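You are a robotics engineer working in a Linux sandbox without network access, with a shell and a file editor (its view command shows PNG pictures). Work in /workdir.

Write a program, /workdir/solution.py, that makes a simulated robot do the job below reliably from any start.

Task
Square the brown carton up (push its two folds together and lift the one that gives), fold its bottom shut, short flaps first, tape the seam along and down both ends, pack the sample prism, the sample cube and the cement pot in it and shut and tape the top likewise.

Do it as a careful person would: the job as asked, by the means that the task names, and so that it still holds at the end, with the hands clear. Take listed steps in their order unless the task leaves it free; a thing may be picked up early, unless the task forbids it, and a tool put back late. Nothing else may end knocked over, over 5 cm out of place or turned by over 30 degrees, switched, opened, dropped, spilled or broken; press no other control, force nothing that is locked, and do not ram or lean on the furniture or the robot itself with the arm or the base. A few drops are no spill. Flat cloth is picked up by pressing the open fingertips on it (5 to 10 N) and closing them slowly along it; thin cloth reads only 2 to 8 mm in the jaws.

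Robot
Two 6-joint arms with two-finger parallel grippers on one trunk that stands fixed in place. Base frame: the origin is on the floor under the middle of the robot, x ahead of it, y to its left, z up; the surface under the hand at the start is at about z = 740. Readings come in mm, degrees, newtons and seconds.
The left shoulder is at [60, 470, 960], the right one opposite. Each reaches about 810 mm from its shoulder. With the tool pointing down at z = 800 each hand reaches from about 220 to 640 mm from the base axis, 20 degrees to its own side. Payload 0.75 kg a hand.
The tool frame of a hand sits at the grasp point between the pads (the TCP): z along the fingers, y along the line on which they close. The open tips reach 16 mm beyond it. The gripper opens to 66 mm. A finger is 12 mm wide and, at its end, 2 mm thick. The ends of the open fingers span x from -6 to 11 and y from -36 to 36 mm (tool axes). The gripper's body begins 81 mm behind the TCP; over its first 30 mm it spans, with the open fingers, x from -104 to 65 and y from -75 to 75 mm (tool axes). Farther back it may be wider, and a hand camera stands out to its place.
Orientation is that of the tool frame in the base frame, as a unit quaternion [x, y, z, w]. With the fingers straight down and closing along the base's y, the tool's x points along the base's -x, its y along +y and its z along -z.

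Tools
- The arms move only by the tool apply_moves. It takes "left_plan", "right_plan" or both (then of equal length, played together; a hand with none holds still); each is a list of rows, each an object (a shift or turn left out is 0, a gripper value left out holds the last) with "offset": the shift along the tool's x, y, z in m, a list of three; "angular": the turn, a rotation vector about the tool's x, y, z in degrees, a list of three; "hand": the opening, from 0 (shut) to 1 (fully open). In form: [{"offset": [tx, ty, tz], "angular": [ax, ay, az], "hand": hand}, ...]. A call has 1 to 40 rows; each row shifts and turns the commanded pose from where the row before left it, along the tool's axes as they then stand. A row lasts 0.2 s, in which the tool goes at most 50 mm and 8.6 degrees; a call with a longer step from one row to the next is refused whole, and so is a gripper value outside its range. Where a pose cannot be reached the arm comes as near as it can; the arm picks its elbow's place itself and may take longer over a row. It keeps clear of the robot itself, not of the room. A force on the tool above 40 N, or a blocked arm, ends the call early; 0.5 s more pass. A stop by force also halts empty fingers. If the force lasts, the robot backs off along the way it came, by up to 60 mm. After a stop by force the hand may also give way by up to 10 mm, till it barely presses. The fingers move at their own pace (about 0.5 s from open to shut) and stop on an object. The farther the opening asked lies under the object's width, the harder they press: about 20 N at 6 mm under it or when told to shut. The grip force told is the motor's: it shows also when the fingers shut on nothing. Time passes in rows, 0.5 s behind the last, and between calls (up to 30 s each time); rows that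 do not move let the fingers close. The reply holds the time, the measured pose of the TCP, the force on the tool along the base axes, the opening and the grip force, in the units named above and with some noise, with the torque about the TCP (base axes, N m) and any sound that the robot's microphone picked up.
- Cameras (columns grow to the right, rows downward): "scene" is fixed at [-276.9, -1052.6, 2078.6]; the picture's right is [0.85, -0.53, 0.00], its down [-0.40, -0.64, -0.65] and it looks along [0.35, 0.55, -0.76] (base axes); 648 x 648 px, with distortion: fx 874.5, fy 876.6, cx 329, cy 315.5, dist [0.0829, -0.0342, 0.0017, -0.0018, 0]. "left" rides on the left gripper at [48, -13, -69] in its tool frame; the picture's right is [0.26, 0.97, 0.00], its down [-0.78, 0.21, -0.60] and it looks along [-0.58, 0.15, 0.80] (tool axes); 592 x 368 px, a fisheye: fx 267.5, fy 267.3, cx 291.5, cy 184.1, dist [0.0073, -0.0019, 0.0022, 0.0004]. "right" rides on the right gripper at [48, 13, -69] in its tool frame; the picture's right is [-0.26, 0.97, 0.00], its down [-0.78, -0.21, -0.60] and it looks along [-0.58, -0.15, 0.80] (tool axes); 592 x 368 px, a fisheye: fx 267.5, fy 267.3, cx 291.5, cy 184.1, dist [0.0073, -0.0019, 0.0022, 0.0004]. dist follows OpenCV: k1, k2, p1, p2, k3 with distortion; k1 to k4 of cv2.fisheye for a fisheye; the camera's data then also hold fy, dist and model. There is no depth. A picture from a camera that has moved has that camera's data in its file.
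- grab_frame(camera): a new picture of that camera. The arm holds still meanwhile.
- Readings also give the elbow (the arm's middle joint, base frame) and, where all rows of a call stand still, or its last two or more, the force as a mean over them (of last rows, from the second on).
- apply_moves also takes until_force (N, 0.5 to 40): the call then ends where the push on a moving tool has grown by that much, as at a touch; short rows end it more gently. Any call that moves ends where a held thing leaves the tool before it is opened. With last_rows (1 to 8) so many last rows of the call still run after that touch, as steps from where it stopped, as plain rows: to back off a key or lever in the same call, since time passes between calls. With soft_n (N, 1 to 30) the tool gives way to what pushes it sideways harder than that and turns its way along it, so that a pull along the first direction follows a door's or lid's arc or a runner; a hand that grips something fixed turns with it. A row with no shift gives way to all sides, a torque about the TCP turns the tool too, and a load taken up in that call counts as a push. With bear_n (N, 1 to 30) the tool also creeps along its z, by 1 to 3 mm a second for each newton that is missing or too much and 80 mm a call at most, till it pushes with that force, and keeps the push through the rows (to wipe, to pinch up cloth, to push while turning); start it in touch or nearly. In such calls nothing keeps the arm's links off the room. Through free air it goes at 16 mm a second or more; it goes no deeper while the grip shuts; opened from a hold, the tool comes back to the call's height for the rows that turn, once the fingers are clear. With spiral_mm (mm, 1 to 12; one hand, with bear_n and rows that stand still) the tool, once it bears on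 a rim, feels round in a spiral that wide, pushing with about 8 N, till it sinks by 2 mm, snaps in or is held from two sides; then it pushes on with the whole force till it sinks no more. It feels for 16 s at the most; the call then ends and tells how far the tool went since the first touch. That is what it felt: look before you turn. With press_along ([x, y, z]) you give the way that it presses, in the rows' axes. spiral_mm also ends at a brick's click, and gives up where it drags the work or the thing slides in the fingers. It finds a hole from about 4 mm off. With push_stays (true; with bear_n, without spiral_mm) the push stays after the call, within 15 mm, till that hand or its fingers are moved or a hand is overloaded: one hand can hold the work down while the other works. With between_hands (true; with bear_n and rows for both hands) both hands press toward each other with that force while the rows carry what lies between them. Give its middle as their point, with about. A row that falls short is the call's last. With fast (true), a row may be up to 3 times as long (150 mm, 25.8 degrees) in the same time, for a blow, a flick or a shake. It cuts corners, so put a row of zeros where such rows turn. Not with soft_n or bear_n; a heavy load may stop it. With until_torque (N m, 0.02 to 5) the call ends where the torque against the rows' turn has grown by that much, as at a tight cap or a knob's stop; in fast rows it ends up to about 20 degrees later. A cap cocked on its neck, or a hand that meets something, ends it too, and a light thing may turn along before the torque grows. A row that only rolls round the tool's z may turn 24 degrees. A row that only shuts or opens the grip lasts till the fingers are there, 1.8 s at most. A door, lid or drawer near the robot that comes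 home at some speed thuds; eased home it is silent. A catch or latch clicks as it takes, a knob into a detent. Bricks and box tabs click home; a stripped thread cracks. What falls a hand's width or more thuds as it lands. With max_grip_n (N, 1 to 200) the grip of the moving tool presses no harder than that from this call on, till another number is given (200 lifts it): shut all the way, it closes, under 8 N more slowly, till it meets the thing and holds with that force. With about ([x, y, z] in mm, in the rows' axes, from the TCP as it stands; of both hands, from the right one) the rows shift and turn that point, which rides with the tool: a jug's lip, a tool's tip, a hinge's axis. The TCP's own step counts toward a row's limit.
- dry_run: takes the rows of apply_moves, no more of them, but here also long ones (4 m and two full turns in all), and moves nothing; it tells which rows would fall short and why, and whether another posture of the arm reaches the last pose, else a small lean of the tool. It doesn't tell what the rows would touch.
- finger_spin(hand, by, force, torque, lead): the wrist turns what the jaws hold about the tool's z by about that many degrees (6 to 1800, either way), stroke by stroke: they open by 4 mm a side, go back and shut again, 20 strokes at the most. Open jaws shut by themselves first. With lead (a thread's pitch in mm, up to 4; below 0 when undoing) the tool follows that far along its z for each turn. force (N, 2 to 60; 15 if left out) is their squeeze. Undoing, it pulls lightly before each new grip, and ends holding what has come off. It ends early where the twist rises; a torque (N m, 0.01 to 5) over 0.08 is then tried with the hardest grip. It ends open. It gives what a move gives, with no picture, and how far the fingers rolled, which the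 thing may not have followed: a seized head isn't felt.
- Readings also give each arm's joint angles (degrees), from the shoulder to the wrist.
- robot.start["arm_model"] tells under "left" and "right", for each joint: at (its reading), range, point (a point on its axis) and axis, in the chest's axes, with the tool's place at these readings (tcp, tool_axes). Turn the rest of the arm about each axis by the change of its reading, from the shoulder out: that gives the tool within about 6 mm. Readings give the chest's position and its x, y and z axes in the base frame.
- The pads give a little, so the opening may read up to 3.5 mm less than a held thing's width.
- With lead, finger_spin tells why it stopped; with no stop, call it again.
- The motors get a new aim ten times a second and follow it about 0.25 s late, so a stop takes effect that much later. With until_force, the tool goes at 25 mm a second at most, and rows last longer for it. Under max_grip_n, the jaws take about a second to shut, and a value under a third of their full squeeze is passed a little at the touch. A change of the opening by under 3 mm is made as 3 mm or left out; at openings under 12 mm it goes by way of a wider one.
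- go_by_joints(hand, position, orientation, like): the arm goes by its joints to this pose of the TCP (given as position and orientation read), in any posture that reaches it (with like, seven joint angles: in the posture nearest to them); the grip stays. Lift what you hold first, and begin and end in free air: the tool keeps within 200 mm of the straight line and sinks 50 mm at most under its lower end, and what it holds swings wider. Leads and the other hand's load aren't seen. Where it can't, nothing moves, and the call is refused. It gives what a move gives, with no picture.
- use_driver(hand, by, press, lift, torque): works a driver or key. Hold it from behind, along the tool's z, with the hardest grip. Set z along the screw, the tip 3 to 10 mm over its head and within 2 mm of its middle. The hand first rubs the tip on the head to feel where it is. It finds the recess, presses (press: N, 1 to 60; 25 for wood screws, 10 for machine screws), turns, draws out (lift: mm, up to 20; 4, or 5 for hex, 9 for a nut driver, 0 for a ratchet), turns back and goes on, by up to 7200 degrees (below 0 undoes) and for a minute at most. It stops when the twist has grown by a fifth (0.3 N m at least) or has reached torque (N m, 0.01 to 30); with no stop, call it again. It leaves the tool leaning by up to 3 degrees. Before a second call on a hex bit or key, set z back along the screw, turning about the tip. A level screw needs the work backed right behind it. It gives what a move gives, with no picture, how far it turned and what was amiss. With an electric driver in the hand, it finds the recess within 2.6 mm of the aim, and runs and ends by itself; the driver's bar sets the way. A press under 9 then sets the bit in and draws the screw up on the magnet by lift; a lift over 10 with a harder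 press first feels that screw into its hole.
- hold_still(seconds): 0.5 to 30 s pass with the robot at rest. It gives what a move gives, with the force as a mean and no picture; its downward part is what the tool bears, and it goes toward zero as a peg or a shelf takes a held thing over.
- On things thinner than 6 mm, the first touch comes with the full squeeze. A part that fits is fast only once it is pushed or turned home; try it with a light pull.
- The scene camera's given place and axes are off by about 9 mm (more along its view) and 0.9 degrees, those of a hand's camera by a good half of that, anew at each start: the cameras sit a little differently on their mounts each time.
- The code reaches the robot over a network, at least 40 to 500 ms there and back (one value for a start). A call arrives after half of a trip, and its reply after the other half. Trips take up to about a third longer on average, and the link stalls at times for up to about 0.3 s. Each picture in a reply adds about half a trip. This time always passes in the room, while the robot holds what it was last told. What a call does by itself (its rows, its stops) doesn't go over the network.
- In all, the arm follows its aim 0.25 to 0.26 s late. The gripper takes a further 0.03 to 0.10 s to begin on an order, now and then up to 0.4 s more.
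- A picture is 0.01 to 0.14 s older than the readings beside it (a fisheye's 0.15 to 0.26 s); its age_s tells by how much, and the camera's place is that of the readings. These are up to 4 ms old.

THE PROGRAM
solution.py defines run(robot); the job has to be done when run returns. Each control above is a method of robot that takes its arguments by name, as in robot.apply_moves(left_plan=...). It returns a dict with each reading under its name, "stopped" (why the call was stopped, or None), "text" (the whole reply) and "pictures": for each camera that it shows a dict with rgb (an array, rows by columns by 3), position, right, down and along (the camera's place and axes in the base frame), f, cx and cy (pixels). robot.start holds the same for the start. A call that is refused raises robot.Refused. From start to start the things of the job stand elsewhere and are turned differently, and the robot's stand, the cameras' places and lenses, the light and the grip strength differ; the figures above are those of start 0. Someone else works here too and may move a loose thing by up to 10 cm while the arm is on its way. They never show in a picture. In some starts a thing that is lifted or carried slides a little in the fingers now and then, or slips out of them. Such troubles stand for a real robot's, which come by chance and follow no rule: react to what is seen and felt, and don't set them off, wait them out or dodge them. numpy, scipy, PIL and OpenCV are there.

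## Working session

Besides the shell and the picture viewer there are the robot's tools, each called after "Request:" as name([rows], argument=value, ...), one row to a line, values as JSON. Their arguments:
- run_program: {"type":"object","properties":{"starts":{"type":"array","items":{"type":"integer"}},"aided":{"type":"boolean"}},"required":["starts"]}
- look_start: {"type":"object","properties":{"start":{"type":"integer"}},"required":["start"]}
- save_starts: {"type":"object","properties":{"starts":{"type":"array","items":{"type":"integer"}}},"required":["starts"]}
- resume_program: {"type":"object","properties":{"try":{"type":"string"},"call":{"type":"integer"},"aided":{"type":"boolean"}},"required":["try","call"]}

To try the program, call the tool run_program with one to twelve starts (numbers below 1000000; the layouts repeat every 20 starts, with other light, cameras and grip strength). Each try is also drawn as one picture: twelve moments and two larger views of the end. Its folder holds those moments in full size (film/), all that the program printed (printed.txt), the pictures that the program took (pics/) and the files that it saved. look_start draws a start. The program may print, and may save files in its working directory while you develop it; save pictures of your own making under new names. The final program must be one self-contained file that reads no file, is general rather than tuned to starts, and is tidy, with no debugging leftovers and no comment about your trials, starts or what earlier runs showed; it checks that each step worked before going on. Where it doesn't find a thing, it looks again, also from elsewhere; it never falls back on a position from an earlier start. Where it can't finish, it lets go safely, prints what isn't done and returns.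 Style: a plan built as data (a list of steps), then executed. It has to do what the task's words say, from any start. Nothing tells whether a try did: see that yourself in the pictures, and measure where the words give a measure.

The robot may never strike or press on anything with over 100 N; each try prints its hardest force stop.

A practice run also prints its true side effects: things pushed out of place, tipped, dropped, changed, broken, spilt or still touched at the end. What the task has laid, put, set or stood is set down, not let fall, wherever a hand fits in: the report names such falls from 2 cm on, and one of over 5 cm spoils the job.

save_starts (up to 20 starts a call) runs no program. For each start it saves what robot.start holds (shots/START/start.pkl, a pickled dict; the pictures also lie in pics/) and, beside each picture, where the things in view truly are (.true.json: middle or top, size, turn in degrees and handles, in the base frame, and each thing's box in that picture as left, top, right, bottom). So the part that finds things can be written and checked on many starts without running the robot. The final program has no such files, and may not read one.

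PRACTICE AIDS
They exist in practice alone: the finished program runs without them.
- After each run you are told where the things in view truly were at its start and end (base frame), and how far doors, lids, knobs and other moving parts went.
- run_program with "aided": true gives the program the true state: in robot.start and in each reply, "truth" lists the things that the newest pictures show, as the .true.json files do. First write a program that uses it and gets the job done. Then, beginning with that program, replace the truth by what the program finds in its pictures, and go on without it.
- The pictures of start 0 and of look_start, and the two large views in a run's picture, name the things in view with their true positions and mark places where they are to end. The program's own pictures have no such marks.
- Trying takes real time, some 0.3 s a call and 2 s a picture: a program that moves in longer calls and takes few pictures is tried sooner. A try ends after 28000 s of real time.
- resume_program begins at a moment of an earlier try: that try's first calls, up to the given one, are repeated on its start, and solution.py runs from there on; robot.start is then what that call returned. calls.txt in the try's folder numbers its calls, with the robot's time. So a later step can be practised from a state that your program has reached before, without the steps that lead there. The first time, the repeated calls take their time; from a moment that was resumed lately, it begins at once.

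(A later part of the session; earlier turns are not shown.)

```bash
cd /workdir; cat dev/x20.py; cat dev/go
```

```text
START = 14
def main(b):
    c = vec(367, -106.5, 881.5); a = heading(-88); n = heading(2)
    def pt(o, phi, rho, al): return c + al*a + 85*o + 55.5*Z + rho * (cosd(phi)*Z - sind(phi)*o) + 5 * (cosd(phi)*o + sind(phi)*Z)
    L = lambda p: tip(p, heading(-35), 35, roll=-90, at=(2.5, 0, 16)); R = lambda p: tip(p, heading(110), 50, roll=0, at=(0, 0, 16))
    l = lambda phi, rho=65: L(pt(-n, phi, rho, 65)); r = lambda phi, rho=55: R(pt(n, phi, rho + (90 - phi) / 9, 80))
    b.say([config(b, 'left', l(0), k) for k in (0, 1)], [config(b, 'right', r(0), k) for k in (0, 1)])
    b.move(**{s: shifted(b.cmd(s), 40*Z) for s in SIDES})
    b.glide(left=config(b, 'left', shifted(l(0), -50*n + 80*Z), 0), right=config(b, 'right', shifted(r(0), 50*n + 70*Z + 60*a), 0))
    b.carton(); b.move(left=l(-15), right=r(-20), rest=2); b.look('scene'); b.status(); b.carton()
    for phi, f in ((0, 0), (15, 1.5), (30, 3), (45, 4), (60, 4), (75, 5), (85, 6), (90, 7)):
        b.move(left=(l(phi), f*(cosd(phi)*n - sind(phi)*Z)), right=(r(phi), f*(-cosd(phi)*n - sind(phi)*Z)), rest=2, speed=8); b.status(phi); b.carton()
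    b.look('scene'); b.look('left'); b.look('right')
    b.move(left=(shifted(l(90, 95), 2*Z), -3*Z), speed=8, rest=1); b.status('across'); b.carton()
    b.move(left=(l(90, 95), -9*Z), speed=8, rest=1); b.status('press'); b.carton()
    b.move(right=shifted(r(90), 30*Z), speed=8); b.move(right=shifted(r(90), 100*Z + 100*a)); b.status('alone'); b.carton(); b.look('scene'); b.look('left')
#!/bin/bash
cd /workdir; python3 dev/mk.py "$@" && python3 dev/dry.py
```

```bash
cd /workdir; cat dev/xbot.py dev/xhelp.py
```

```text
import re
class Bot:
    def __init__(self, robot, state=None):
        self.robot = robot; self.last = robot.start; self.n = 0; self.log = []; self.npic = 0
        self.model = {s: Model(s, CALIB[START][s]) for s in SIDES}
        self.qa = {s: self.q(s) for s in SIDES}; self.qc = {s: self.q(s) + lead(s, self.q(s)) for s in SIDES}; self.push = {s: np.zeros(3) for s in SIDES}
        self.truth = {}; self.mem = {}
        if state:
            self.qc, self.qa, self.push = state['qc'], state['qa'], state['push']; self.n = state['n']; self.truth = state['truth']; self.mem = state['mem']
        self.out = open('log.txt', 'w')
        self.take(robot.start, 0)
    def say(self, *a): print(f'[{self.n}]', *a, file=self.out); self.out.flush()
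    def take(self, r, dn=1):
        self.n += dn
        if 'left_position' in r: self.last = r
        if 'truth' in r:
            for t in r['truth']: self.truth[t['name'].replace('brown carton ', '')] = dict(t, time=self.n)
        self.log.append({'n': self.n, 'qc': dict(self.qc), 'qa': dict(self.qa), 'push': dict(self.push), 'truth': dict(self.truth), 'mem': dict(self.mem), 'r': {k: v for k, v in r.items() if k not in ('pictures', 'truth')}})
        extra = {k: v for k, v in r.items() if k not in ('text', 'truth', 'pictures', 'clock', 'taken', 'arm_model') and not k.startswith(('left_', 'right_', 'chest')) and 'allow a turn' not in k and k != 'stops so far' and v is not None}
        extra = {k: str(v)[:110] for k, v in extra.items() if not k.startswith('stopped in')}
        if extra: self.say('  !', extra)
        return r
    def save(self): pickle.dump(self.log, open('log.pkl', 'wb'))
    def q(self, s): return np.delete(np.array(self.last[s + '_joint angles']), 2)
    def read(self, s): return self.model[s].true(self.q(s))
    def cmd(self, s): return self.model[s].true(self.qa[s])
    def force(self, s): return np.array(self.last.get(s + '_mean force', self.last[s + '_force']))
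    def width(self, s): return self.last[s + '_width']
    def solve(self, s, T, near=None):
        q = self.model[s].joints(T, self.qa[s] if near is None else near)
        if q is None or margin(q) < 0.5: raise RuntimeError(f'{s} cannot reach {T[:3,3]} z {T[:3,2]} q {q}')
        return q
    def play(self, Q, hands=None, F=None, **opt):
        """Q: aimed joints per row; F: push per row"""
        n = max(len(p) for p in Q.values())
        for i in range(0, n, 40):
            plans = {}; hist = {}
            for s, p in Q.items():
                rows = []; A = fk(s, self.qc[s]); hist[s] = [(self.qa[s], self.qc[s], self.push[s])]
                for j in range(i, min(n, i + 40)):
                    self.qa[s] = p[min(j, len(p) - 1)]
                    if F and s in F: self.push[s] = F[s][min(j, len(F[s]) - 1)]
                    self.qc[s] = self.qa[s] + lead(s, self.qa[s], self.push[s]); B = fk(s, self.qc[s]); D = inv(A) @ B; A = B
                    row = {'offset': (D[:3, 3] / 1000).tolist(), 'angular': rotvec(D).tolist()}
                    if hands and s in hands: row['hand'] = float(hands[s])
                    rows.append(row); hist[s].append((self.qa[s], self.qc[s], self.push[s]))
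                plans[s + '_plan'] = rows
            r = self.robot.apply_moves(**plans, **opt)
            short = any('out of reach' in k for k in r)
            if r['stopped'] or short or any(k in opt for k in ('soft_n', 'bear_n')):
                self.last = r
                m = re.search(r'row (\d+)', r['stopped'] or '')
                for s in Q:
                    if m and f'({s} hand)' not in r['stopped'] and 'bear_n' not in opt:
                        self.qa[s], self.qc[s], self.push[s] = hist[s][int(m.group(1))]
                    elif m and "row's line" in r['stopped']:
                        k = int(m.group(1)); h0, h1 = hist[s][k - 1], hist[s][k]
                        a, c = fk(s, h0[1])[:3, 3], fk(s, h1[1])[:3, 3]; d = c - a
                        t = np.dot(np.array(r[s + '_position']) - a, d) / (d @ d) if d @ d > 1e-4 else 1
                        t = min(t, 1)
                        self.qa[s], self.qc[s], self.push[s] = [x + t * (y - x) for x, y in zip(h0, h1)]
                    else:
                        self.qc[s] = self.q(s); self.qa[s] = self.qc[s] - lead(s, self.qc[s]); self.push[s] = np.zeros(3)
            self.take(r)
            if r['stopped'] or short: return r
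        return r
    def move(self, left=None, right=None, speed=30, turn=6, hands=None, rest=0, **opt):
        """waypoints: pose or (pose, push)"""
        tg = {s: (T if isinstance(T, list) else [T]) for s, T in (('left', left), ('right', right)) if T is not None}
        tg = {s: [(w[0], np.array(w[1], float)) if isinstance(w, tuple) else (w, np.zeros(3)) for w in v] for s, v in tg.items()}
        m = max(len(v) for v in tg.values()); Q = {s: [self.qa[s]] for s in tg}; F = {s: [] for s in tg}; cur = {s: (self.cmd(s), self.push[s]) for s in tg}
        for k in range(m):
            nx = {s: v[min(k, len(v) - 1)] for s, v in tg.items()}
            n = max(1, *[int(np.ceil(max((gap(cur[s][0], nx[s][0])[0] + np.linalg.norm(cur[s][1] - nx[s][1])) / speed, gap(cur[s][0], nx[s][0])[1] / turn) - 1e-6)) for s in tg])
            for s in tg:
                for i in range(n):
                    t = (i + 1) / n
                    q = self.solve(s, blend(cur[s][0], nx[s][0], t), Q[s][-1])
                    if np.abs(q - Q[s][-1]).max() > 30: raise RuntimeError(f'{s} jump {Q[s][-1]} {q}')
                    Q[s].append(q); F[s].append(cur[s][1] + t * (nx[s][1] - cur[s][1]))
            cur = nx
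        return self.play({s: v[1:] + [v[-1]] * rest for s, v in Q.items()}, hands, F, **opt)
    def glide(self, left=None, right=None, speed=40, turn=7.5, **opt):
        tg = {s: np.array(q, float) for s, q in (('left', left), ('right', right)) if q is not None}
        tg = {s: q if q.ndim == 1 else self.solve(s, q, vec(*self.qa[s][:3], 0, 60, 0)) for s, q in tg.items()}
        n = 1
        while True:
            Q = {s: np.linspace(self.qa[s], tg[s], n + 1) for s in tg}
            g = np.array([gap(a, c) for s in tg for a, c in zip(fk(s, Q[s]), fk(s, Q[s])[1:])])
            if g[:, 0].max() <= speed and g[:, 1].max() <= turn and max(np.abs(tg[s] - self.qa[s]).max() for s in tg) / n <= 10: break
            n += 1
        return self.play({s: list(p[1:]) + [p[-1]] for s, p in Q.items()}, F={s: [np.zeros(3)] for s in tg}, **opt)
    def grip(self, s, opening, **opt): return self.play({s: [self.qa[s]] * 3}, {s: opening}, **opt)
    def joints(self, s, q):
        q = np.array(q, float)
        if q.ndim == 2: q = self.solve(s, q)
        self.qa[s] = q; self.qc[s] = q + lead(s, q); self.push[s] = np.zeros(3); T = fk(s, self.qc[s])
        return self.take(self.robot.go_by_joints(hand=s, position=T[:3, 3].tolist(), orientation=Rot.from_matrix(T[:3, :3]).as_quat().tolist(), like=np.insert(self.qc[s], 2, 0).tolist()))
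    def wait(self, t): return self.take(self.robot.hold_still(seconds=t))
    def look(self, cam, name=None):
        r = self.take(self.robot.grab_frame(camera=cam)); p = r['pictures'][cam]
        self.npic += 1; c = Camera(p)
        if cam in SIDES: c.T = self.read(cam) @ self.model[cam].mount @ CAM[cam]
        pickle.dump({'pic': p, 'T': c.T, 'last': {k: v for k, v in self.last.items() if k != 'pictures'}, 'truth': dict(self.truth), 'cam': cam, 'n': self.n, 'tool': {s: self.read(s) for s in SIDES}}, open(f'p{self.npic:03d}_{name or cam}.pkl', 'wb'))
        return c
    def status(self, tag='', sides=SIDES):
        o = [tag]
        for s in sides:
            o.append(f"{s[0].upper()} p{np.round(self.read(s)[:3,3]).astype(int)} e{self.read(s)[:3,3]-self.cmd(s)[:3,3]} F{self.force(s)} w{self.width(s):.0f}")
        self.say(*o)
    def wall(self):
        t = self.truth
        k = max(('right wall', 'left wall', 'back wall'), key=lambda k: t[k]['time'] if k in t else -1)
        return (180 - t[k]['now'] if k == 'back wall' else t[k]['now']), t[k]['time'] == self.n
    def carton(self, tag=''):
        t = self.truth; g = lambda n: (str(int(t[n]['now'])) + ('' if t[n]['time'] == self.n else '?')) if n in t else '-'
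        c = t.get('brown carton', {}); w, live = self.wall()
        self.say(tag, '' if c.get('time') == self.n else 'OLD', 'carton', *[int(x) for x in c.get('centre')], 'yaw', c.get('yaw'), 'tilt', c.get('tilt'), 'walls', round(w, 1), '' if live else '?', 'bot LRFB', *[g(k + ' bottom flap') for k in ('left', 'right', 'front', 'back')], 'top', *[g(k + ' top flap') for k in ('left', 'right', 'front', 'back')])
    def servo(self, s, T, F=np.zeros(3), axes=(0, 1, 2), n=3):
        A = T.copy()
        for i in range(n):
            self.move(**{s: (A, F)}, rest=1, speed=10)
            e = self.read(s)[:3, 3] - T[:3, 3]; e = np.array([e[k] if k in axes else 0 for k in range(3)])
            if np.linalg.norm(e) < .7: break
            A = shifted(A, -e)
        return A[:3, 3] - T[:3, 3]
def run(robot):
    b = Bot(robot, globals().get('STATE'))
    try: main(b)
    except Exception:
        import traceback; b.say(traceback.format_exc()); print(traceback.format_exc()[-600:])
    b.save()
CAM = {s: pose((48, 12.7*SIGN[s], -70), aim((-0.577, -0.1535*SIGN[s], 0.802), x=(-0.257*SIGN[s], 0.966, 0))) for s in SIDES}
PARK = vec(0, -20, 90, 0, 100, 0)
BODY = np.array([(x, y, z) for x in (-104, 65) for y in (-75, 75) for z in (-81, -130)] + [(0, 36, 16), (0, -36, 16), (-120, 0, -130)], float)
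def tip(p, h, el, roll=0, at=(0, 0, 16)):
    """tool pointing along heading h (vector), el degrees down; its point `at` at p"""
    z = unit(h) * cosd(el) - Z * sind(el)
    R = aim(z, y=np.cross(Z, h)) @ rot(Z, roll)
    return pose(np.asarray(p, float) - R @ vec(*at), R)
def view(b, s, target, frm, near=None, up=15, floor=70):
    """tool pose whose camera at frm looks at target; best roll for the joints"""
    z = unit(np.asarray(target, float) - frm); best = None
    for r in range(0, 360, 15):
        R = aim(z, x=np.cross(z, Z) if abs(z[2]) < .99 else X); R = np.column_stack([R[:, 0], R[:, 1], z]) @ rot(Z, r) @ rot(X, -up)
        T = pose(frm, R) @ inv(b.model[s].mount @ CAM[s]); low = apply(T, BODY)[:, 2].min()
        for q in ik(s, inv(b.model[s].base) @ T):
            q = q - b.model[s].x[:6]
            if margin(q) < 5 or low < TABLE + floor: continue
            c = np.abs(q - (b.qa[s] if near is None else near)) @ vec(1, 1, 1, 1, 1, .5) - T[2, 3] * 0.5
            if best is None or c < best[0]: best = (c, q)
    if best is None: raise RuntimeError(f'no view {frm}')
    return best[1]
ROLLER = vec(141, -52, 29)
def gunpose(p, d, gamma):
    r = -unit(d); gz = np.cross(r, Z); gx = cosd(gamma) * r + sind(gamma) * Z
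    R = np.column_stack([gx, np.cross(gz, gx), gz])
    return pose(np.asarray(p, float) - R @ ROLLER, R)
def gunsay(b, tag=''):
    g = b.truth.get('blue tape gun'); G = b.read('right') @ b.mem['hold']
    b.say(tag, 'gun', {k: v for k, v in g.items() if k in ('centre', 'yaw', 'tilt', 'handles', 'time')}, 'model', apply(G, (0, 0, 29)), apply(G, (-93, -17, 29)))
def truehold(b):
    """gun in the right tool, from the truth; gy is taken along the closing axis"""
    if globals().get('DRY'):
        if b.read('right')[2, 3] > 1000: b.mem['hold'] = pose((-27, -17, 100), aim(X, x=Z))
        return
    g = b.truth['blue tape gun']; T = b.read('right'); c = apply(inv(T), g['centre']); h = apply(inv(T), g['handles'][0])
    gy = Y * np.sign(b.mem['hold'][1, 1]); d = c - h; gx = unit(d - gy * (d @ gy))
    R = np.column_stack([gx, gy, np.cross(gx, gy)])
    b.mem['hold'] = pose(c - R @ vec(0, 0, 29), R)
    b.say('hold: handle at', h, 'pivot', round(np.degrees(np.arctan2(gx[0], gx[2])), 1), 'in plane', round(np.degrees(np.arcsin(d @ gy / 94.5) - np.arcsin(17 / 94.5)), 1), 'roller', apply(T @ b.mem['hold'], ROLLER), 'F', b.force('right'), '' if g['time'] == b.n else 'OLD')
def boxtruth(b, up):
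    """box frame from the truth: x along the long walls (to the right wall), z to the top flaps"""
    t = b.truth; P = lambda k: np.array(t[k]['centre'], float)
    return {k: (t[k]['centre'], t[k]['time'] == b.n) for k in t if 'wall' in k or k == 'brown carton'}
def pinch(B, side, az, tilt, at=(0, 0), half=124, roll=0):
    """B: x = pinch axis to the right, z up at the start"""
    s = SIGN[side]; out = rot(X, az) @ Z
    z = -s * X * cosd(tilt) - out * sind(tilt)
    R = aim(z, x=-out) @ rot(Z, roll)
    return B @ pose(vec(s * half, *at) - R @ vec(2.5, 0, 16), R)
def config(b, s, T, k):
    q = ik(s, inv(b.model[s].base) @ T)[k] - b.model[s].x[:6]
    return q
```

```bash
cd /workdir; cat dev/core.py; cat dev/calib.py; cat dev/show.py; cat dev/lg
```

```text
import numpy as np, pickle, time, os, json, cv2
from scipy.spatial.transform import Rotation as Rot
from scipy.optimize import least_squares
np.set_printoptions(precision=1, suppress=True, linewidth=200)
X, Y, Z = np.eye(3)
TABLE = 740.0
SIDES = ('left', 'right')
def vec(*a): return np.array(a, float)
def unit(v):
    v = np.asarray(v, float); return v / np.linalg.norm(v)
def rot(axis, deg): return Rot.from_rotvec(unit(axis) * np.radians(deg)).as_matrix()
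def rotvec(R): return np.degrees(Rot.from_matrix(R[:3, :3]).as_rotvec())
def from_rotvec(v): return Rot.from_rotvec(np.radians(v)).as_matrix()
def pose(p=(0, 0, 0), R=None):
    T = np.eye(4); T[:3, 3] = p
    if R is not None: T[:3, :3] = R
    return T
def inv(T): return pose(-T[:3, :3].T @ T[:3, 3], T[:3, :3].T)
def apply(T, p): return np.asarray(p, float) @ T[:3, :3].T + T[:3, 3]
def shifted(T, d): return pose(T[:3, 3] + d, T[:3, :3])
def turned(T, axis, deg, about=None):
    R = rot(axis, deg); c = T[:3, 3] if about is None else np.asarray(about, float)
    return pose(c + R @ (T[:3, 3] - c), R @ T[:3, :3])
def aim(z, x=None, y=None):
    z = unit(z)
    if y is None: y = unit(np.cross(z, x))
    else: y = unit(np.asarray(y, float) - z * np.dot(y, z))
    return np.column_stack([np.cross(y, z), y, z])
def blend(A, B, t):
    return pose(A[:3, 3] + t * (B[:3, 3] - A[:3, 3]), A[:3, :3] @ from_rotvec(t * rotvec(A[:3, :3].T @ B[:3, :3])))
def gap(A, B): return np.linalg.norm(A[:3, 3] - B[:3, 3]), np.linalg.norm(rotvec(A[:3, :3].T @ B[:3, :3]))
def sind(a): return np.sin(np.radians(a))
def cosd(a): return np.cos(np.radians(a))
def heading(a): return vec(cosd(a), sind(a), 0)

UPPER, BEND, FORE, HAND = 305.9, 11.25, 300.0, 199.7
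LIMITS = np.array([[-175, 175], [-104, 70], [2, 178], [-175, 175], [-105, 126], [-175, 175]], float)
SIGN = {'left': -1, 'right': 1}
def shoulder(side): return vec(60, -470 * SIGN[side], 960)
def chain(side, q):
    s = SIGN[side]
    R0 = rot(Z, s * q[0]); p0 = shoulder(side)
    elbow = p0 + R0 @ rot(Y, q[1] + BEND) @ Z * UPPER
    R2 = R0 @ rot(Y, q[1] + q[2])
    wrist = elbow + R2 @ Z * FORE
    R3 = R2 @ rot(Z, s * q[3]); R4 = R3 @ rot(Y, q[4]); R5 = R4 @ rot(Z, s * q[5])
    axes = [s * Z, R0 @ Y, R0 @ Y, s * R2 @ Z, R3 @ Y, s * R4 @ Z]
    return pose(wrist + R5 @ Z * HAND, R5), [p0, p0, elbow, wrist, wrist, wrist], axes
def fk(side, q): return chain(side, q)[0]
def ik(side, T):
    s = SIGN[side]
    w = T[:3, 3] - HAND * T[:3, 2] - shoulder(side)
    d = np.linalg.norm(w)
    if d > UPPER + FORE - 1 or d < 20: return []
    a = np.degrees(np.arctan2(w[1], w[0]))
    el = np.degrees(np.arctan2(np.hypot(w[0], w[1]), w[2]))
    up = el - np.degrees(np.arccos((UPPER**2 + d * d - FORE**2) / (2 * UPPER * d)))
    fo = el + np.degrees(np.arccos((FORE**2 + d * d - UPPER**2) / (2 * FORE * d)))
    M = (rot(Z, a) @ rot(Y, fo)).T @ T[:3, :3]
    out = []
    for k in (1, -1):
        q4 = k * np.degrees(np.arccos(np.clip(M[2, 2], -1, 1)))
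        q3 = np.degrees(np.arctan2(k * M[1, 2], k * M[0, 2]))
        q5 = np.degrees(np.arctan2(k * M[2, 1], -k * M[2, 0]))
        out.append(vec(s * a, up - BEND, fo - up + BEND, s * q3, q4, s * q5))
    return out
def margin(q): return float(np.min(np.minimum(q - LIMITS[:, 0], LIMITS[:, 1] - q)))

class Camera:
    def __init__(self, pic):
        self.rgb = pic.get('rgb')
        R = np.column_stack([pic['right'], pic['down'], pic['along']]).astype(float)
        self.T = pose(pic['position'], Rot.from_matrix(R).as_matrix())
        self.f = vec(pic['f'], pic.get('fy', pic['f'])); self.c = vec(pic['cx'], pic['cy'])
        self.dist = np.asarray(pic.get('dist', np.zeros(5)), float); self.fisheye = pic.get('model') == 'fisheye'
    def lens(self, P):
        k = self.dist
        if self.fisheye:
            r = np.maximum(np.hypot(P[..., 0], P[..., 1]), 1e-9); t = np.arctan2(r, P[..., 2]); t2 = t * t
            g = t * (1 + t2 * (k[0] + t2 * (k[1] + t2 * (k[2] + t2 * k[3])))) / r
            return P[..., :2] * g[..., None] * self.f + self.c
        z = np.maximum(P[..., 2], 1e-6); x, y = P[..., 0] / z, P[..., 1] / z
        r2 = np.minimum(x * x + y * y, 1.2); g = 1 + r2 * (k[0] + r2 * (k[1] + r2 * k[4]))
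        return np.stack([x * g + 2 * k[2] * x * y + k[3] * (r2 + 2 * x * x), y * g + k[2] * (r2 + 2 * y * y) + 2 * k[3] * x * y], -1) * self.f + self.c
    def project(self, P, T=None): return self.lens(apply(inv(self.T if T is None else T), P))
    def local_rays(self, uv):
        uv = np.asarray(uv, float).reshape(-1, 2); m = (uv - self.c) / self.f; k = self.dist
        if self.fisheye:
            r = np.maximum(np.linalg.norm(m, axis=1), 1e-9); t = r.copy()
            for _ in range(6):
                t2 = t * t; t = r / (1 + t2 * (k[0] + t2 * (k[1] + t2 * (k[2] + t2 * k[3]))))
            return np.column_stack([m * (np.sin(t) / r)[:, None], np.cos(t)])
        P = np.column_stack([m, np.ones(len(m))])
        for _ in range(8): P[:, :2] -= (self.lens(P) - uv) / self.f
        return P / np.linalg.norm(P, axis=1, keepdims=True)
    def rays(self, uv): return self.local_rays(uv) @ self.T[:3, :3].T
    def on_plane(self, uv, z):
        d = self.rays(uv); o = self.T[:3, 3]
        return o + d * ((z - o[2]) / d[:, 2])[:, None]

def spin(axis, deg):
    a = np.radians(deg); c, s = np.cos(a), np.sin(a); i, j = (axis + 1) % 3, (axis + 2) % 3
    R = np.zeros(np.shape(a) + (3, 3)); R[..., axis, axis] = 1
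    R[..., i, i] = c; R[..., j, j] = c; R[..., i, j] = -s; R[..., j, i] = s
    return R
def fk(side, q):
    q = np.asarray(q, float); s = SIGN[side]
    R0 = spin(2, s * q[..., 0]); R2 = R0 @ spin(1, q[..., 1] + q[..., 2])
    R = R2 @ spin(2, s * q[..., 3]) @ spin(1, q[..., 4]) @ spin(2, s * q[..., 5])
    T = np.zeros(q.shape[:-1] + (4, 4)); T[..., 3, 3] = 1; T[..., :3, :3] = R
    T[..., :3, 3] = shoulder(side) + UPPER * (R0 @ spin(1, q[..., 1] + BEND))[..., 2] + FORE * R2[..., 2] + HAND * R[..., 2]
    return T
def small(x): return pose(x[:3], from_rotvec(x[3:6]))
class Model:
    """x: joint offsets 0:6, base 6:12, camera mount 12:18"""
    def __init__(self, side, x=None):
        self.side = side; self.x = np.zeros(18) if x is None else np.array(x, float)
        S = pose(shoulder(side)); self.base = S @ small(self.x[6:12]) @ inv(S); self.mount = small(self.x[12:18])
    def true(self, q): return self.base @ fk(self.side, q + self.x[:6])
    def joints(self, T, near):
        qs = [q - self.x[:6] for q in ik(self.side, inv(self.base) @ T)]
        if not qs: return None
        qs = [q + 360 * np.round((near - q) / 360) for q in qs]
        return min(qs, key=lambda q: np.abs(q - near).sum())
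STIFF = np.radians([60.0, 240.0, 200.0, 60.0, 125.0, 22.0])
def jacobian(side, q):
    T, pts, axes = chain(side, q)
    return np.array([np.r_[np.cross(a, T[:3, 3] - p) / 1000, a] for p, a in zip(pts, axes)]).T
def weight_torque(side, q):
    T, pts, axes = chain(side, q)
    ms = [(0.75, (pts[2] + pts[3]) / 2, 2), (0.77, apply(T, (-10, 0, -112)), 5)]
    return np.array([sum(m * 9.81e-3 * np.dot(np.cross(c - pts[j], -Z), axes[j]) for m, c, k in ms if k >= j) for j in range(6)])
def lead(side, q, F=None):
    d = -weight_torque(side, q) * vec(0, 0, 0.16, 0.97, 0.44, 0) - vec(0, 0.55, 0, 0, 0, 0)
    if F is not None: d += jacobian(side, q)[:3].T @ F / STIFF
    return d
CALIB = {14: {'left': [-1.272, -0.235, 0.016, 4.075, 0.72, 0.658, 2.329, 1.892, -2.23, -0.168, -0.064, 0.05, -0.733, 0.451, -1.541, -0.241, 0.144, -0.035], 'right': [-1.724, -0.201, -0.156, 5.302, -1.213, -0.294, -6.979, -4.226, 0.172, 0.39, 0.026, -0.055, 4.457, 0.1, 0.767, -0.077, 0.23, -0.018]}, 16: {'left': [-0.927, -0.098, 0.135, 3.292, -1.699, -0.478, -4.125, 1.031, -1.391, -0.287, -0.028, 0.043, 7.64, 5.056, -2.602, -0.634, -0.396, 0.026], 'right': [1.781, 0.384, -0.389, -5.958, -0.083, -1.019, -3.216, 4.749, 2.179, -0.302, -0.098, 0.056, -1.886, 3.883, 8.609, -0.704, 0.383, -0.045]}}
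#!/usr/bin/env python3
"""show.py try [pattern or indices] : montage of the saved pictures -> tmp/s.png"""
import sys, pickle, glob, numpy as np, cv2
import os
if os.path.exists('/workdir/tmp/s.png'): os.remove('/workdir/tmp/s.png')
d = glob.glob(f'/workdir/runs/{int(sys.argv[1]):03d}_*')[0]
fs = sorted(glob.glob(d + '/p[0-9]*.pkl'))
args = sys.argv[2:]; scale = 1; cols = None; crop = None
sel = []
for a in args:
    if a.startswith('x'): scale = float(a[1:])
    elif a.startswith('c') and a[1:].isdigit(): cols = int(a[1:])
    elif a.startswith('@'): crop = [int(v) for v in a[1:].split(',')]
    elif a.isdigit(): sel += [f for f in fs if int(f.split('/')[-1][1:4]) == int(a)]
    elif '-' in a and a.replace('-', '').isdigit():
        lo, hi = map(int, a.split('-')); sel += [f for f in fs if lo <= int(f.split('/')[-1][1:4]) <= hi]
    else: sel += [f for f in fs if a in f.split('/')[-1]]
fs = sel or fs
ims = []
for f in fs:
    e = pickle.load(open(f, 'rb')); im = e['pic']['rgb'][:, :, ::-1].copy()
    if crop: im = im[crop[1]:crop[3], crop[0]:crop[2]]
    im = cv2.resize(im, None, fx=scale, fy=scale, interpolation=cv2.INTER_CUBIC if scale > 1 else cv2.INTER_AREA)
    cv2.putText(im, f.split('/')[-1][1:-4] + f" [{e['n']}]", (5, 16), 0, 0.5, (0, 255, 255), 1); ims.append(im)
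W = (cols or max(1, int(1900 / max(i.shape[1] for i in ims)))) * max(i.shape[1] for i in ims)
rows = [[]]
for im in ims:
    if sum(i.shape[1] for i in rows[-1]) + im.shape[1] > W: rows.append([])
    rows[-1].append(im)
W = max(sum(i.shape[1] for i in r) for r in rows)
out = []
for r in rows:
    h = max(i.shape[0] for i in r); c = np.zeros((h, W, 3), np.uint8); x = 0
    for i in r: c[:i.shape[0], x:x + i.shape[1]] = i; x += i.shape[1]
    out.append(c)
cv2.imwrite('/workdir/tmp/s.png', np.vstack(out))
#!/bin/bash
cd /workdir; cat $(ls -d runs/* | tail -1)/log.txt
```

Request:
resume_program(try="runs/033_start14", call=78, aided=true)

```text
start 14: the program ran to its end; ended at 143 s after 21 calls; force stops 0; side effects: sp carton is still touched; picture: runs/034_start14/film.png
truly, at the start (base frame, mm): brown carton middle [400.0, -165.0, 742.0], turned -90.0 degrees; sample prism middle [536.0, 168.0, 760.0], turned -50.0 degrees; brown carton inside top [350.0, -165.0, 828.0], turned -90.0 degrees; sample cube middle [318.0, 72.0, 765.0], turned -53.0 degrees; cement pot middle [417.0, 162.0, 763.0], turned 175.0 degrees; brown carton back wall middle [400.0, -335.0, 752.0], turned to 178.0 degrees (shut 90.0, open 0.0); brown carton right wall middle [400.0, -370.0, 745.0], turned to 2.0 degrees (shut 90.0, open 0.0); brown carton back top flap middle [499.0, -335.0, 752.0], turned to 0.0 degrees (shut 90.0, open 0.0); brown carton back bottom flap middle [301.0, -335.0, 752.0], turned to 0.0 degrees (shut 90.0, open 0.0); brown carton right top flap middle [495.0, -370.0, 745.0], turned to -0.0 degrees (shut 90.0, open 0.0); brown carton right bottom flap middle [305.0, -370.0, 745.0], turned to -0.0 degrees (shut 90.0, open 0.0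); brown carton left wall middle [400.0, -130.0, 749.0], turned to 2.0 degrees (shut 90.0, open 0.0); brown carton front top flap middle [499.0, -165.0, 742.0], turned to 0.0 degrees (shut 90.0, open 0.0); brown carton front bottom flap middle [301.0, -165.0, 742.0], turned to 0.0 degrees (shut 90.0, open 0.0); brown carton left top flap middle [495.0, -130.0, 749.0], turned to 0.0 degrees (shut 90.0, open 0.0); brown carton left bottom flap middle [305.0, -130.0, 749.0], turned to 0.0 degrees (shut 90.0, open 0.0)
truly, at the end (base frame, mm): brown carton middle [374.0, -108.0, 881.0], turned -86.0 degrees; sample prism middle [536.0, 168.0, 760.0], turned -50.0 degrees; brown carton inside top [461.0, -103.0, 931.0], turned -86.0 degrees; sample cube middle [310.0, 70.0, 765.0], turned -59.0 degrees; cement pot middle [417.0, 162.0, 763.0], turned 175.0 degrees; brown carton front bottom flap middle [377.0, -108.0, 980.0], turned to 3.3 degrees (shut 90.0, open 0.0); brown carton right bottom flap middle [468.0, -184.0, 930.0], turned to 93.7 degrees (shut 90.0, open 0.0); brown carton right wall middle [469.0, -227.0, 881.0], turned to 87.7 degrees (shut 90.0, open 0.0); brown carton front top flap middle [374.0, -108.0, 783.0], turned to -1.1 degrees (shut 90.0, open 0.0); brown carton left bottom flap middle [455.0, -27.0, 931.0], turned to 92.8 degrees (shut 90.0, open 0.0); brown carton back bottom flap middle [520.0, -105.0, 970.0], turned to 40.2 degrees (shut 90.0, open 0.0); brown carton right top flap middle [469.0, -227.0, 787.0], turned to -0.0 degrees (shut 90.0, open 0.0); brown carton back wall middle [548.0, -103.0, 881.0], turned to 92.3 degrees (shut 90.0, open 0.0); brown carton left wall middle [453.0, 16.0, 881.0], turned to 87.7 degrees (shut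 90.0, open 0.0); brown carton back top flap middle [547.0, -103.0, 783.0], turned to 1.5 degrees (shut 90.0, open 0.0); brown carton left top flap middle [453.0, 16.0, 787.0], turned to 0.0 degrees (shut 90.0, open 0.0)
truly, parts that move: brown carton back wall turns from 90 (shut) to 0 (open) degrees: 178 at the start, 90.6 to 178 on the way, 92.3 at the end; brown carton right wall turns from 90 (shut) to 0 (open) degrees: 2 at the start, 2 to 89.4 on the way, 87.7 at the end; brown carton back top flap turns from 90 (shut) to 0 (open) degrees: 0 at the start, -1 to 4.5 on the way, 1.5 at the end; brown carton back bottom flap turns from 90 (shut) to 0 (open) degrees: 0 at the start, -1.5 to 64.1 on the way, 40.2 at the end; brown carton right top flap turns from 90 (shut) to 0 (open) degrees: -0 at the start, -0 to -0 on the way, -0 at the end; brown carton right bottom flap turns from 90 (shut) to 0 (open) degrees: -0 at the start, -0 to 162.3 on the way, 93.7 at the end; brown carton left wall turns from 90 (shut) to 0 (open) degrees: 2 at the start, 2 to 89.4 on the way, 87.7 at the end; brown carton front top flap turns from 90 (shut) to 0 (open) degrees: 0 at the start, -1.2 to 2 on the way, -1.1 at the end
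```

```bash
cd /workdir; dev/lg; python3 dev/show.py 34 c3
```

```text
[78] [array([ 83.6,  43.4,  49. , -51.4,  54.1, 153.2]), array([ 83.6,  43.4,  49. , 128.6, -55.5, -26.8])] [array([ 21.4,  26. ,  71.6,  34.5,  86. , -94.5]), array([  21.4,   26. ,   71.6, -145.5,  -83.5,   85.5])]
[80]   carton 280 -109 881 yaw -88.0 tilt 90 walls 89.0  bot LRFB 92 93 -1 -1 top 0? 0 1 0
[82]  L p[ 254 -167  995] e[  0.8  -1.1 -12.3] F[ 0.4 -7.8  0.5] w0 R p[ 487 -193  999] e[  1.5  -0.6 -11.3] F[7.8 2.4 0.2] w0
[82]   carton 280 -109 881 yaw -88.0 tilt 90 walls 89.0  bot LRFB 92 93 -1 -1 top 0 0 1 0
[83] 0 L p[ 267 -166 1000] e[ -2.8  -1.  -11.3] F[-1.   2.  -1.6] w0 R p[ 467 -195 1005] e[ 4.  -2.3 -9.3] F[7.7 2.5 0.5] w0
[83]   carton 279 -109 881 yaw -88.0 tilt 90 walls 88.8  bot LRFB 92 93 0 1 top 0 0 1 0
[84] 15 L p[ 273 -169 1004] e[-14.3  -4.4  -6.2] F[-3.9  0.9  0.2] w0 R p[ 453 -197 1005] e[ 6.1 -3.3 -7.2] F[9.8 2.2 1.1] w0
[84]   carton 279 -108 881 yaw -88.0 tilt 90 walls 88.7  bot LRFB 92 93 6 10 top 0 0 1 0
[85] 30 L p[ 279 -172 1003] e[-23.9  -8.2  -1.5] F[-7.8  6.9  0.9] w0 R p[ 441 -200 1002] e[ 9.5 -5.7 -3.3] F[12.1  2.   3.6] w0
[85]   carton 277 -108 881 yaw -89.0 tilt 90 walls 88.4  bot LRFB 92 93 13 18 top 0 0 1 0
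[86] 45 L p[ 283 -177  991] e[-33.9 -13.2  -4.3] F[-9.5  6.2  2.2] w0 R p[ 427 -200  993] e[ 7.6 -5.1 -2.4] F[11.4  1.7  5.1] w0
[86]   carton 281 -108 881 yaw -89.0 tilt 90 walls 88.3  bot LRFB 92 93 17 41 top 0 0 0 2
[87] 60 L p[ 285 -181  982] e[-43.3 -17.8  -0.9] F[-9.3 -0.2  4.4] w0 R p[ 419 -200  980] e[ 8.2 -5.  -3.1] F[11.7  2.8  4.3] w0
[87]   carton 286 -105 882 yaw -89.0 tilt 90 walls 88.1  bot LRFB 92 93 18 64 top 0 0 0 4
[88] 75 L p[ 346 -159  958] e[  9.3   3.8 -10. ] F[-0.5 -1.   1.8] w0 R p[ 402 -194  962] e[-2.4  1.1 -6.7] F[3.4 0.7 1.2] w0
[88]   carton 359 -103 881 yaw -87.0 tilt 90 walls 87.7  bot LRFB 92 93 6 40 top 0 0 -1 1
[89] 85 L p[ 343 -159  942] e[  4.1   3.2 -14.5] F[-0.  -0.7  1.6] w0 R p[ 401 -195  954] e[-1.9  0.  -4.6] F[-0.1  0.   1.2] w0
[89]   carton 359 -103 881 yaw -87.0 tilt 90 walls 87.7  bot LRFB 92 93 6 40 top 0 0 -1 1
[90] 90 L p[ 340 -160  934] e[  0.1   2.3 -17.5] F[ 0.2 -0.8  1.4] w0 R p[ 402 -195  951] e[-1.7 -0.4 -3.3] F[0.7 0.1 2.8] w0
[90]   carton 359 -103 881 yaw -87.0 tilt 90 walls 87.7  bot LRFB 92 97 6 40 top 0 0 -1 1
[94] across L p[ 360 -164  942] e[ -9.5  -2.5 -11.5] F[-3.4  4.5  0.7] w0 R p[ 402 -196  950] e[-0.9 -1.  -4.1] F[0.9 0.  2.5] w0
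[94]   carton 370 -107 881 yaw -86.0 tilt 90 walls 87.7  bot LRFB 92 98 4 40 top 0 0 -1 1?
[95] press L p[ 361 -163  926] e[ -9.1  -1.  -24.7] F[-1.3  1.6  1.9] w0 R p[ 402 -196  950] e[-0.9 -0.7 -3.9] F[1.  0.1 2.2] w0
[95]   carton 370 -107 881 yaw -86.0 tilt 90 walls 87.7  bot LRFB 92 98 4 40 top 0 0 -1 1?
[97] alone L p[ 365 -161  925] e[ -5.3   0.8 -25.9] F[-2.8  4.2  1. ] w0 R p[ 407 -295 1047] e[ 0.2 -0.  -7.1] F[-0.4  1.  -2.8] w0
[97]   carton 374 -108 881 yaw -86.0 tilt 90 walls 87.7  bot LRFB 92 93 3 40 top 0 0 -1 1?
```

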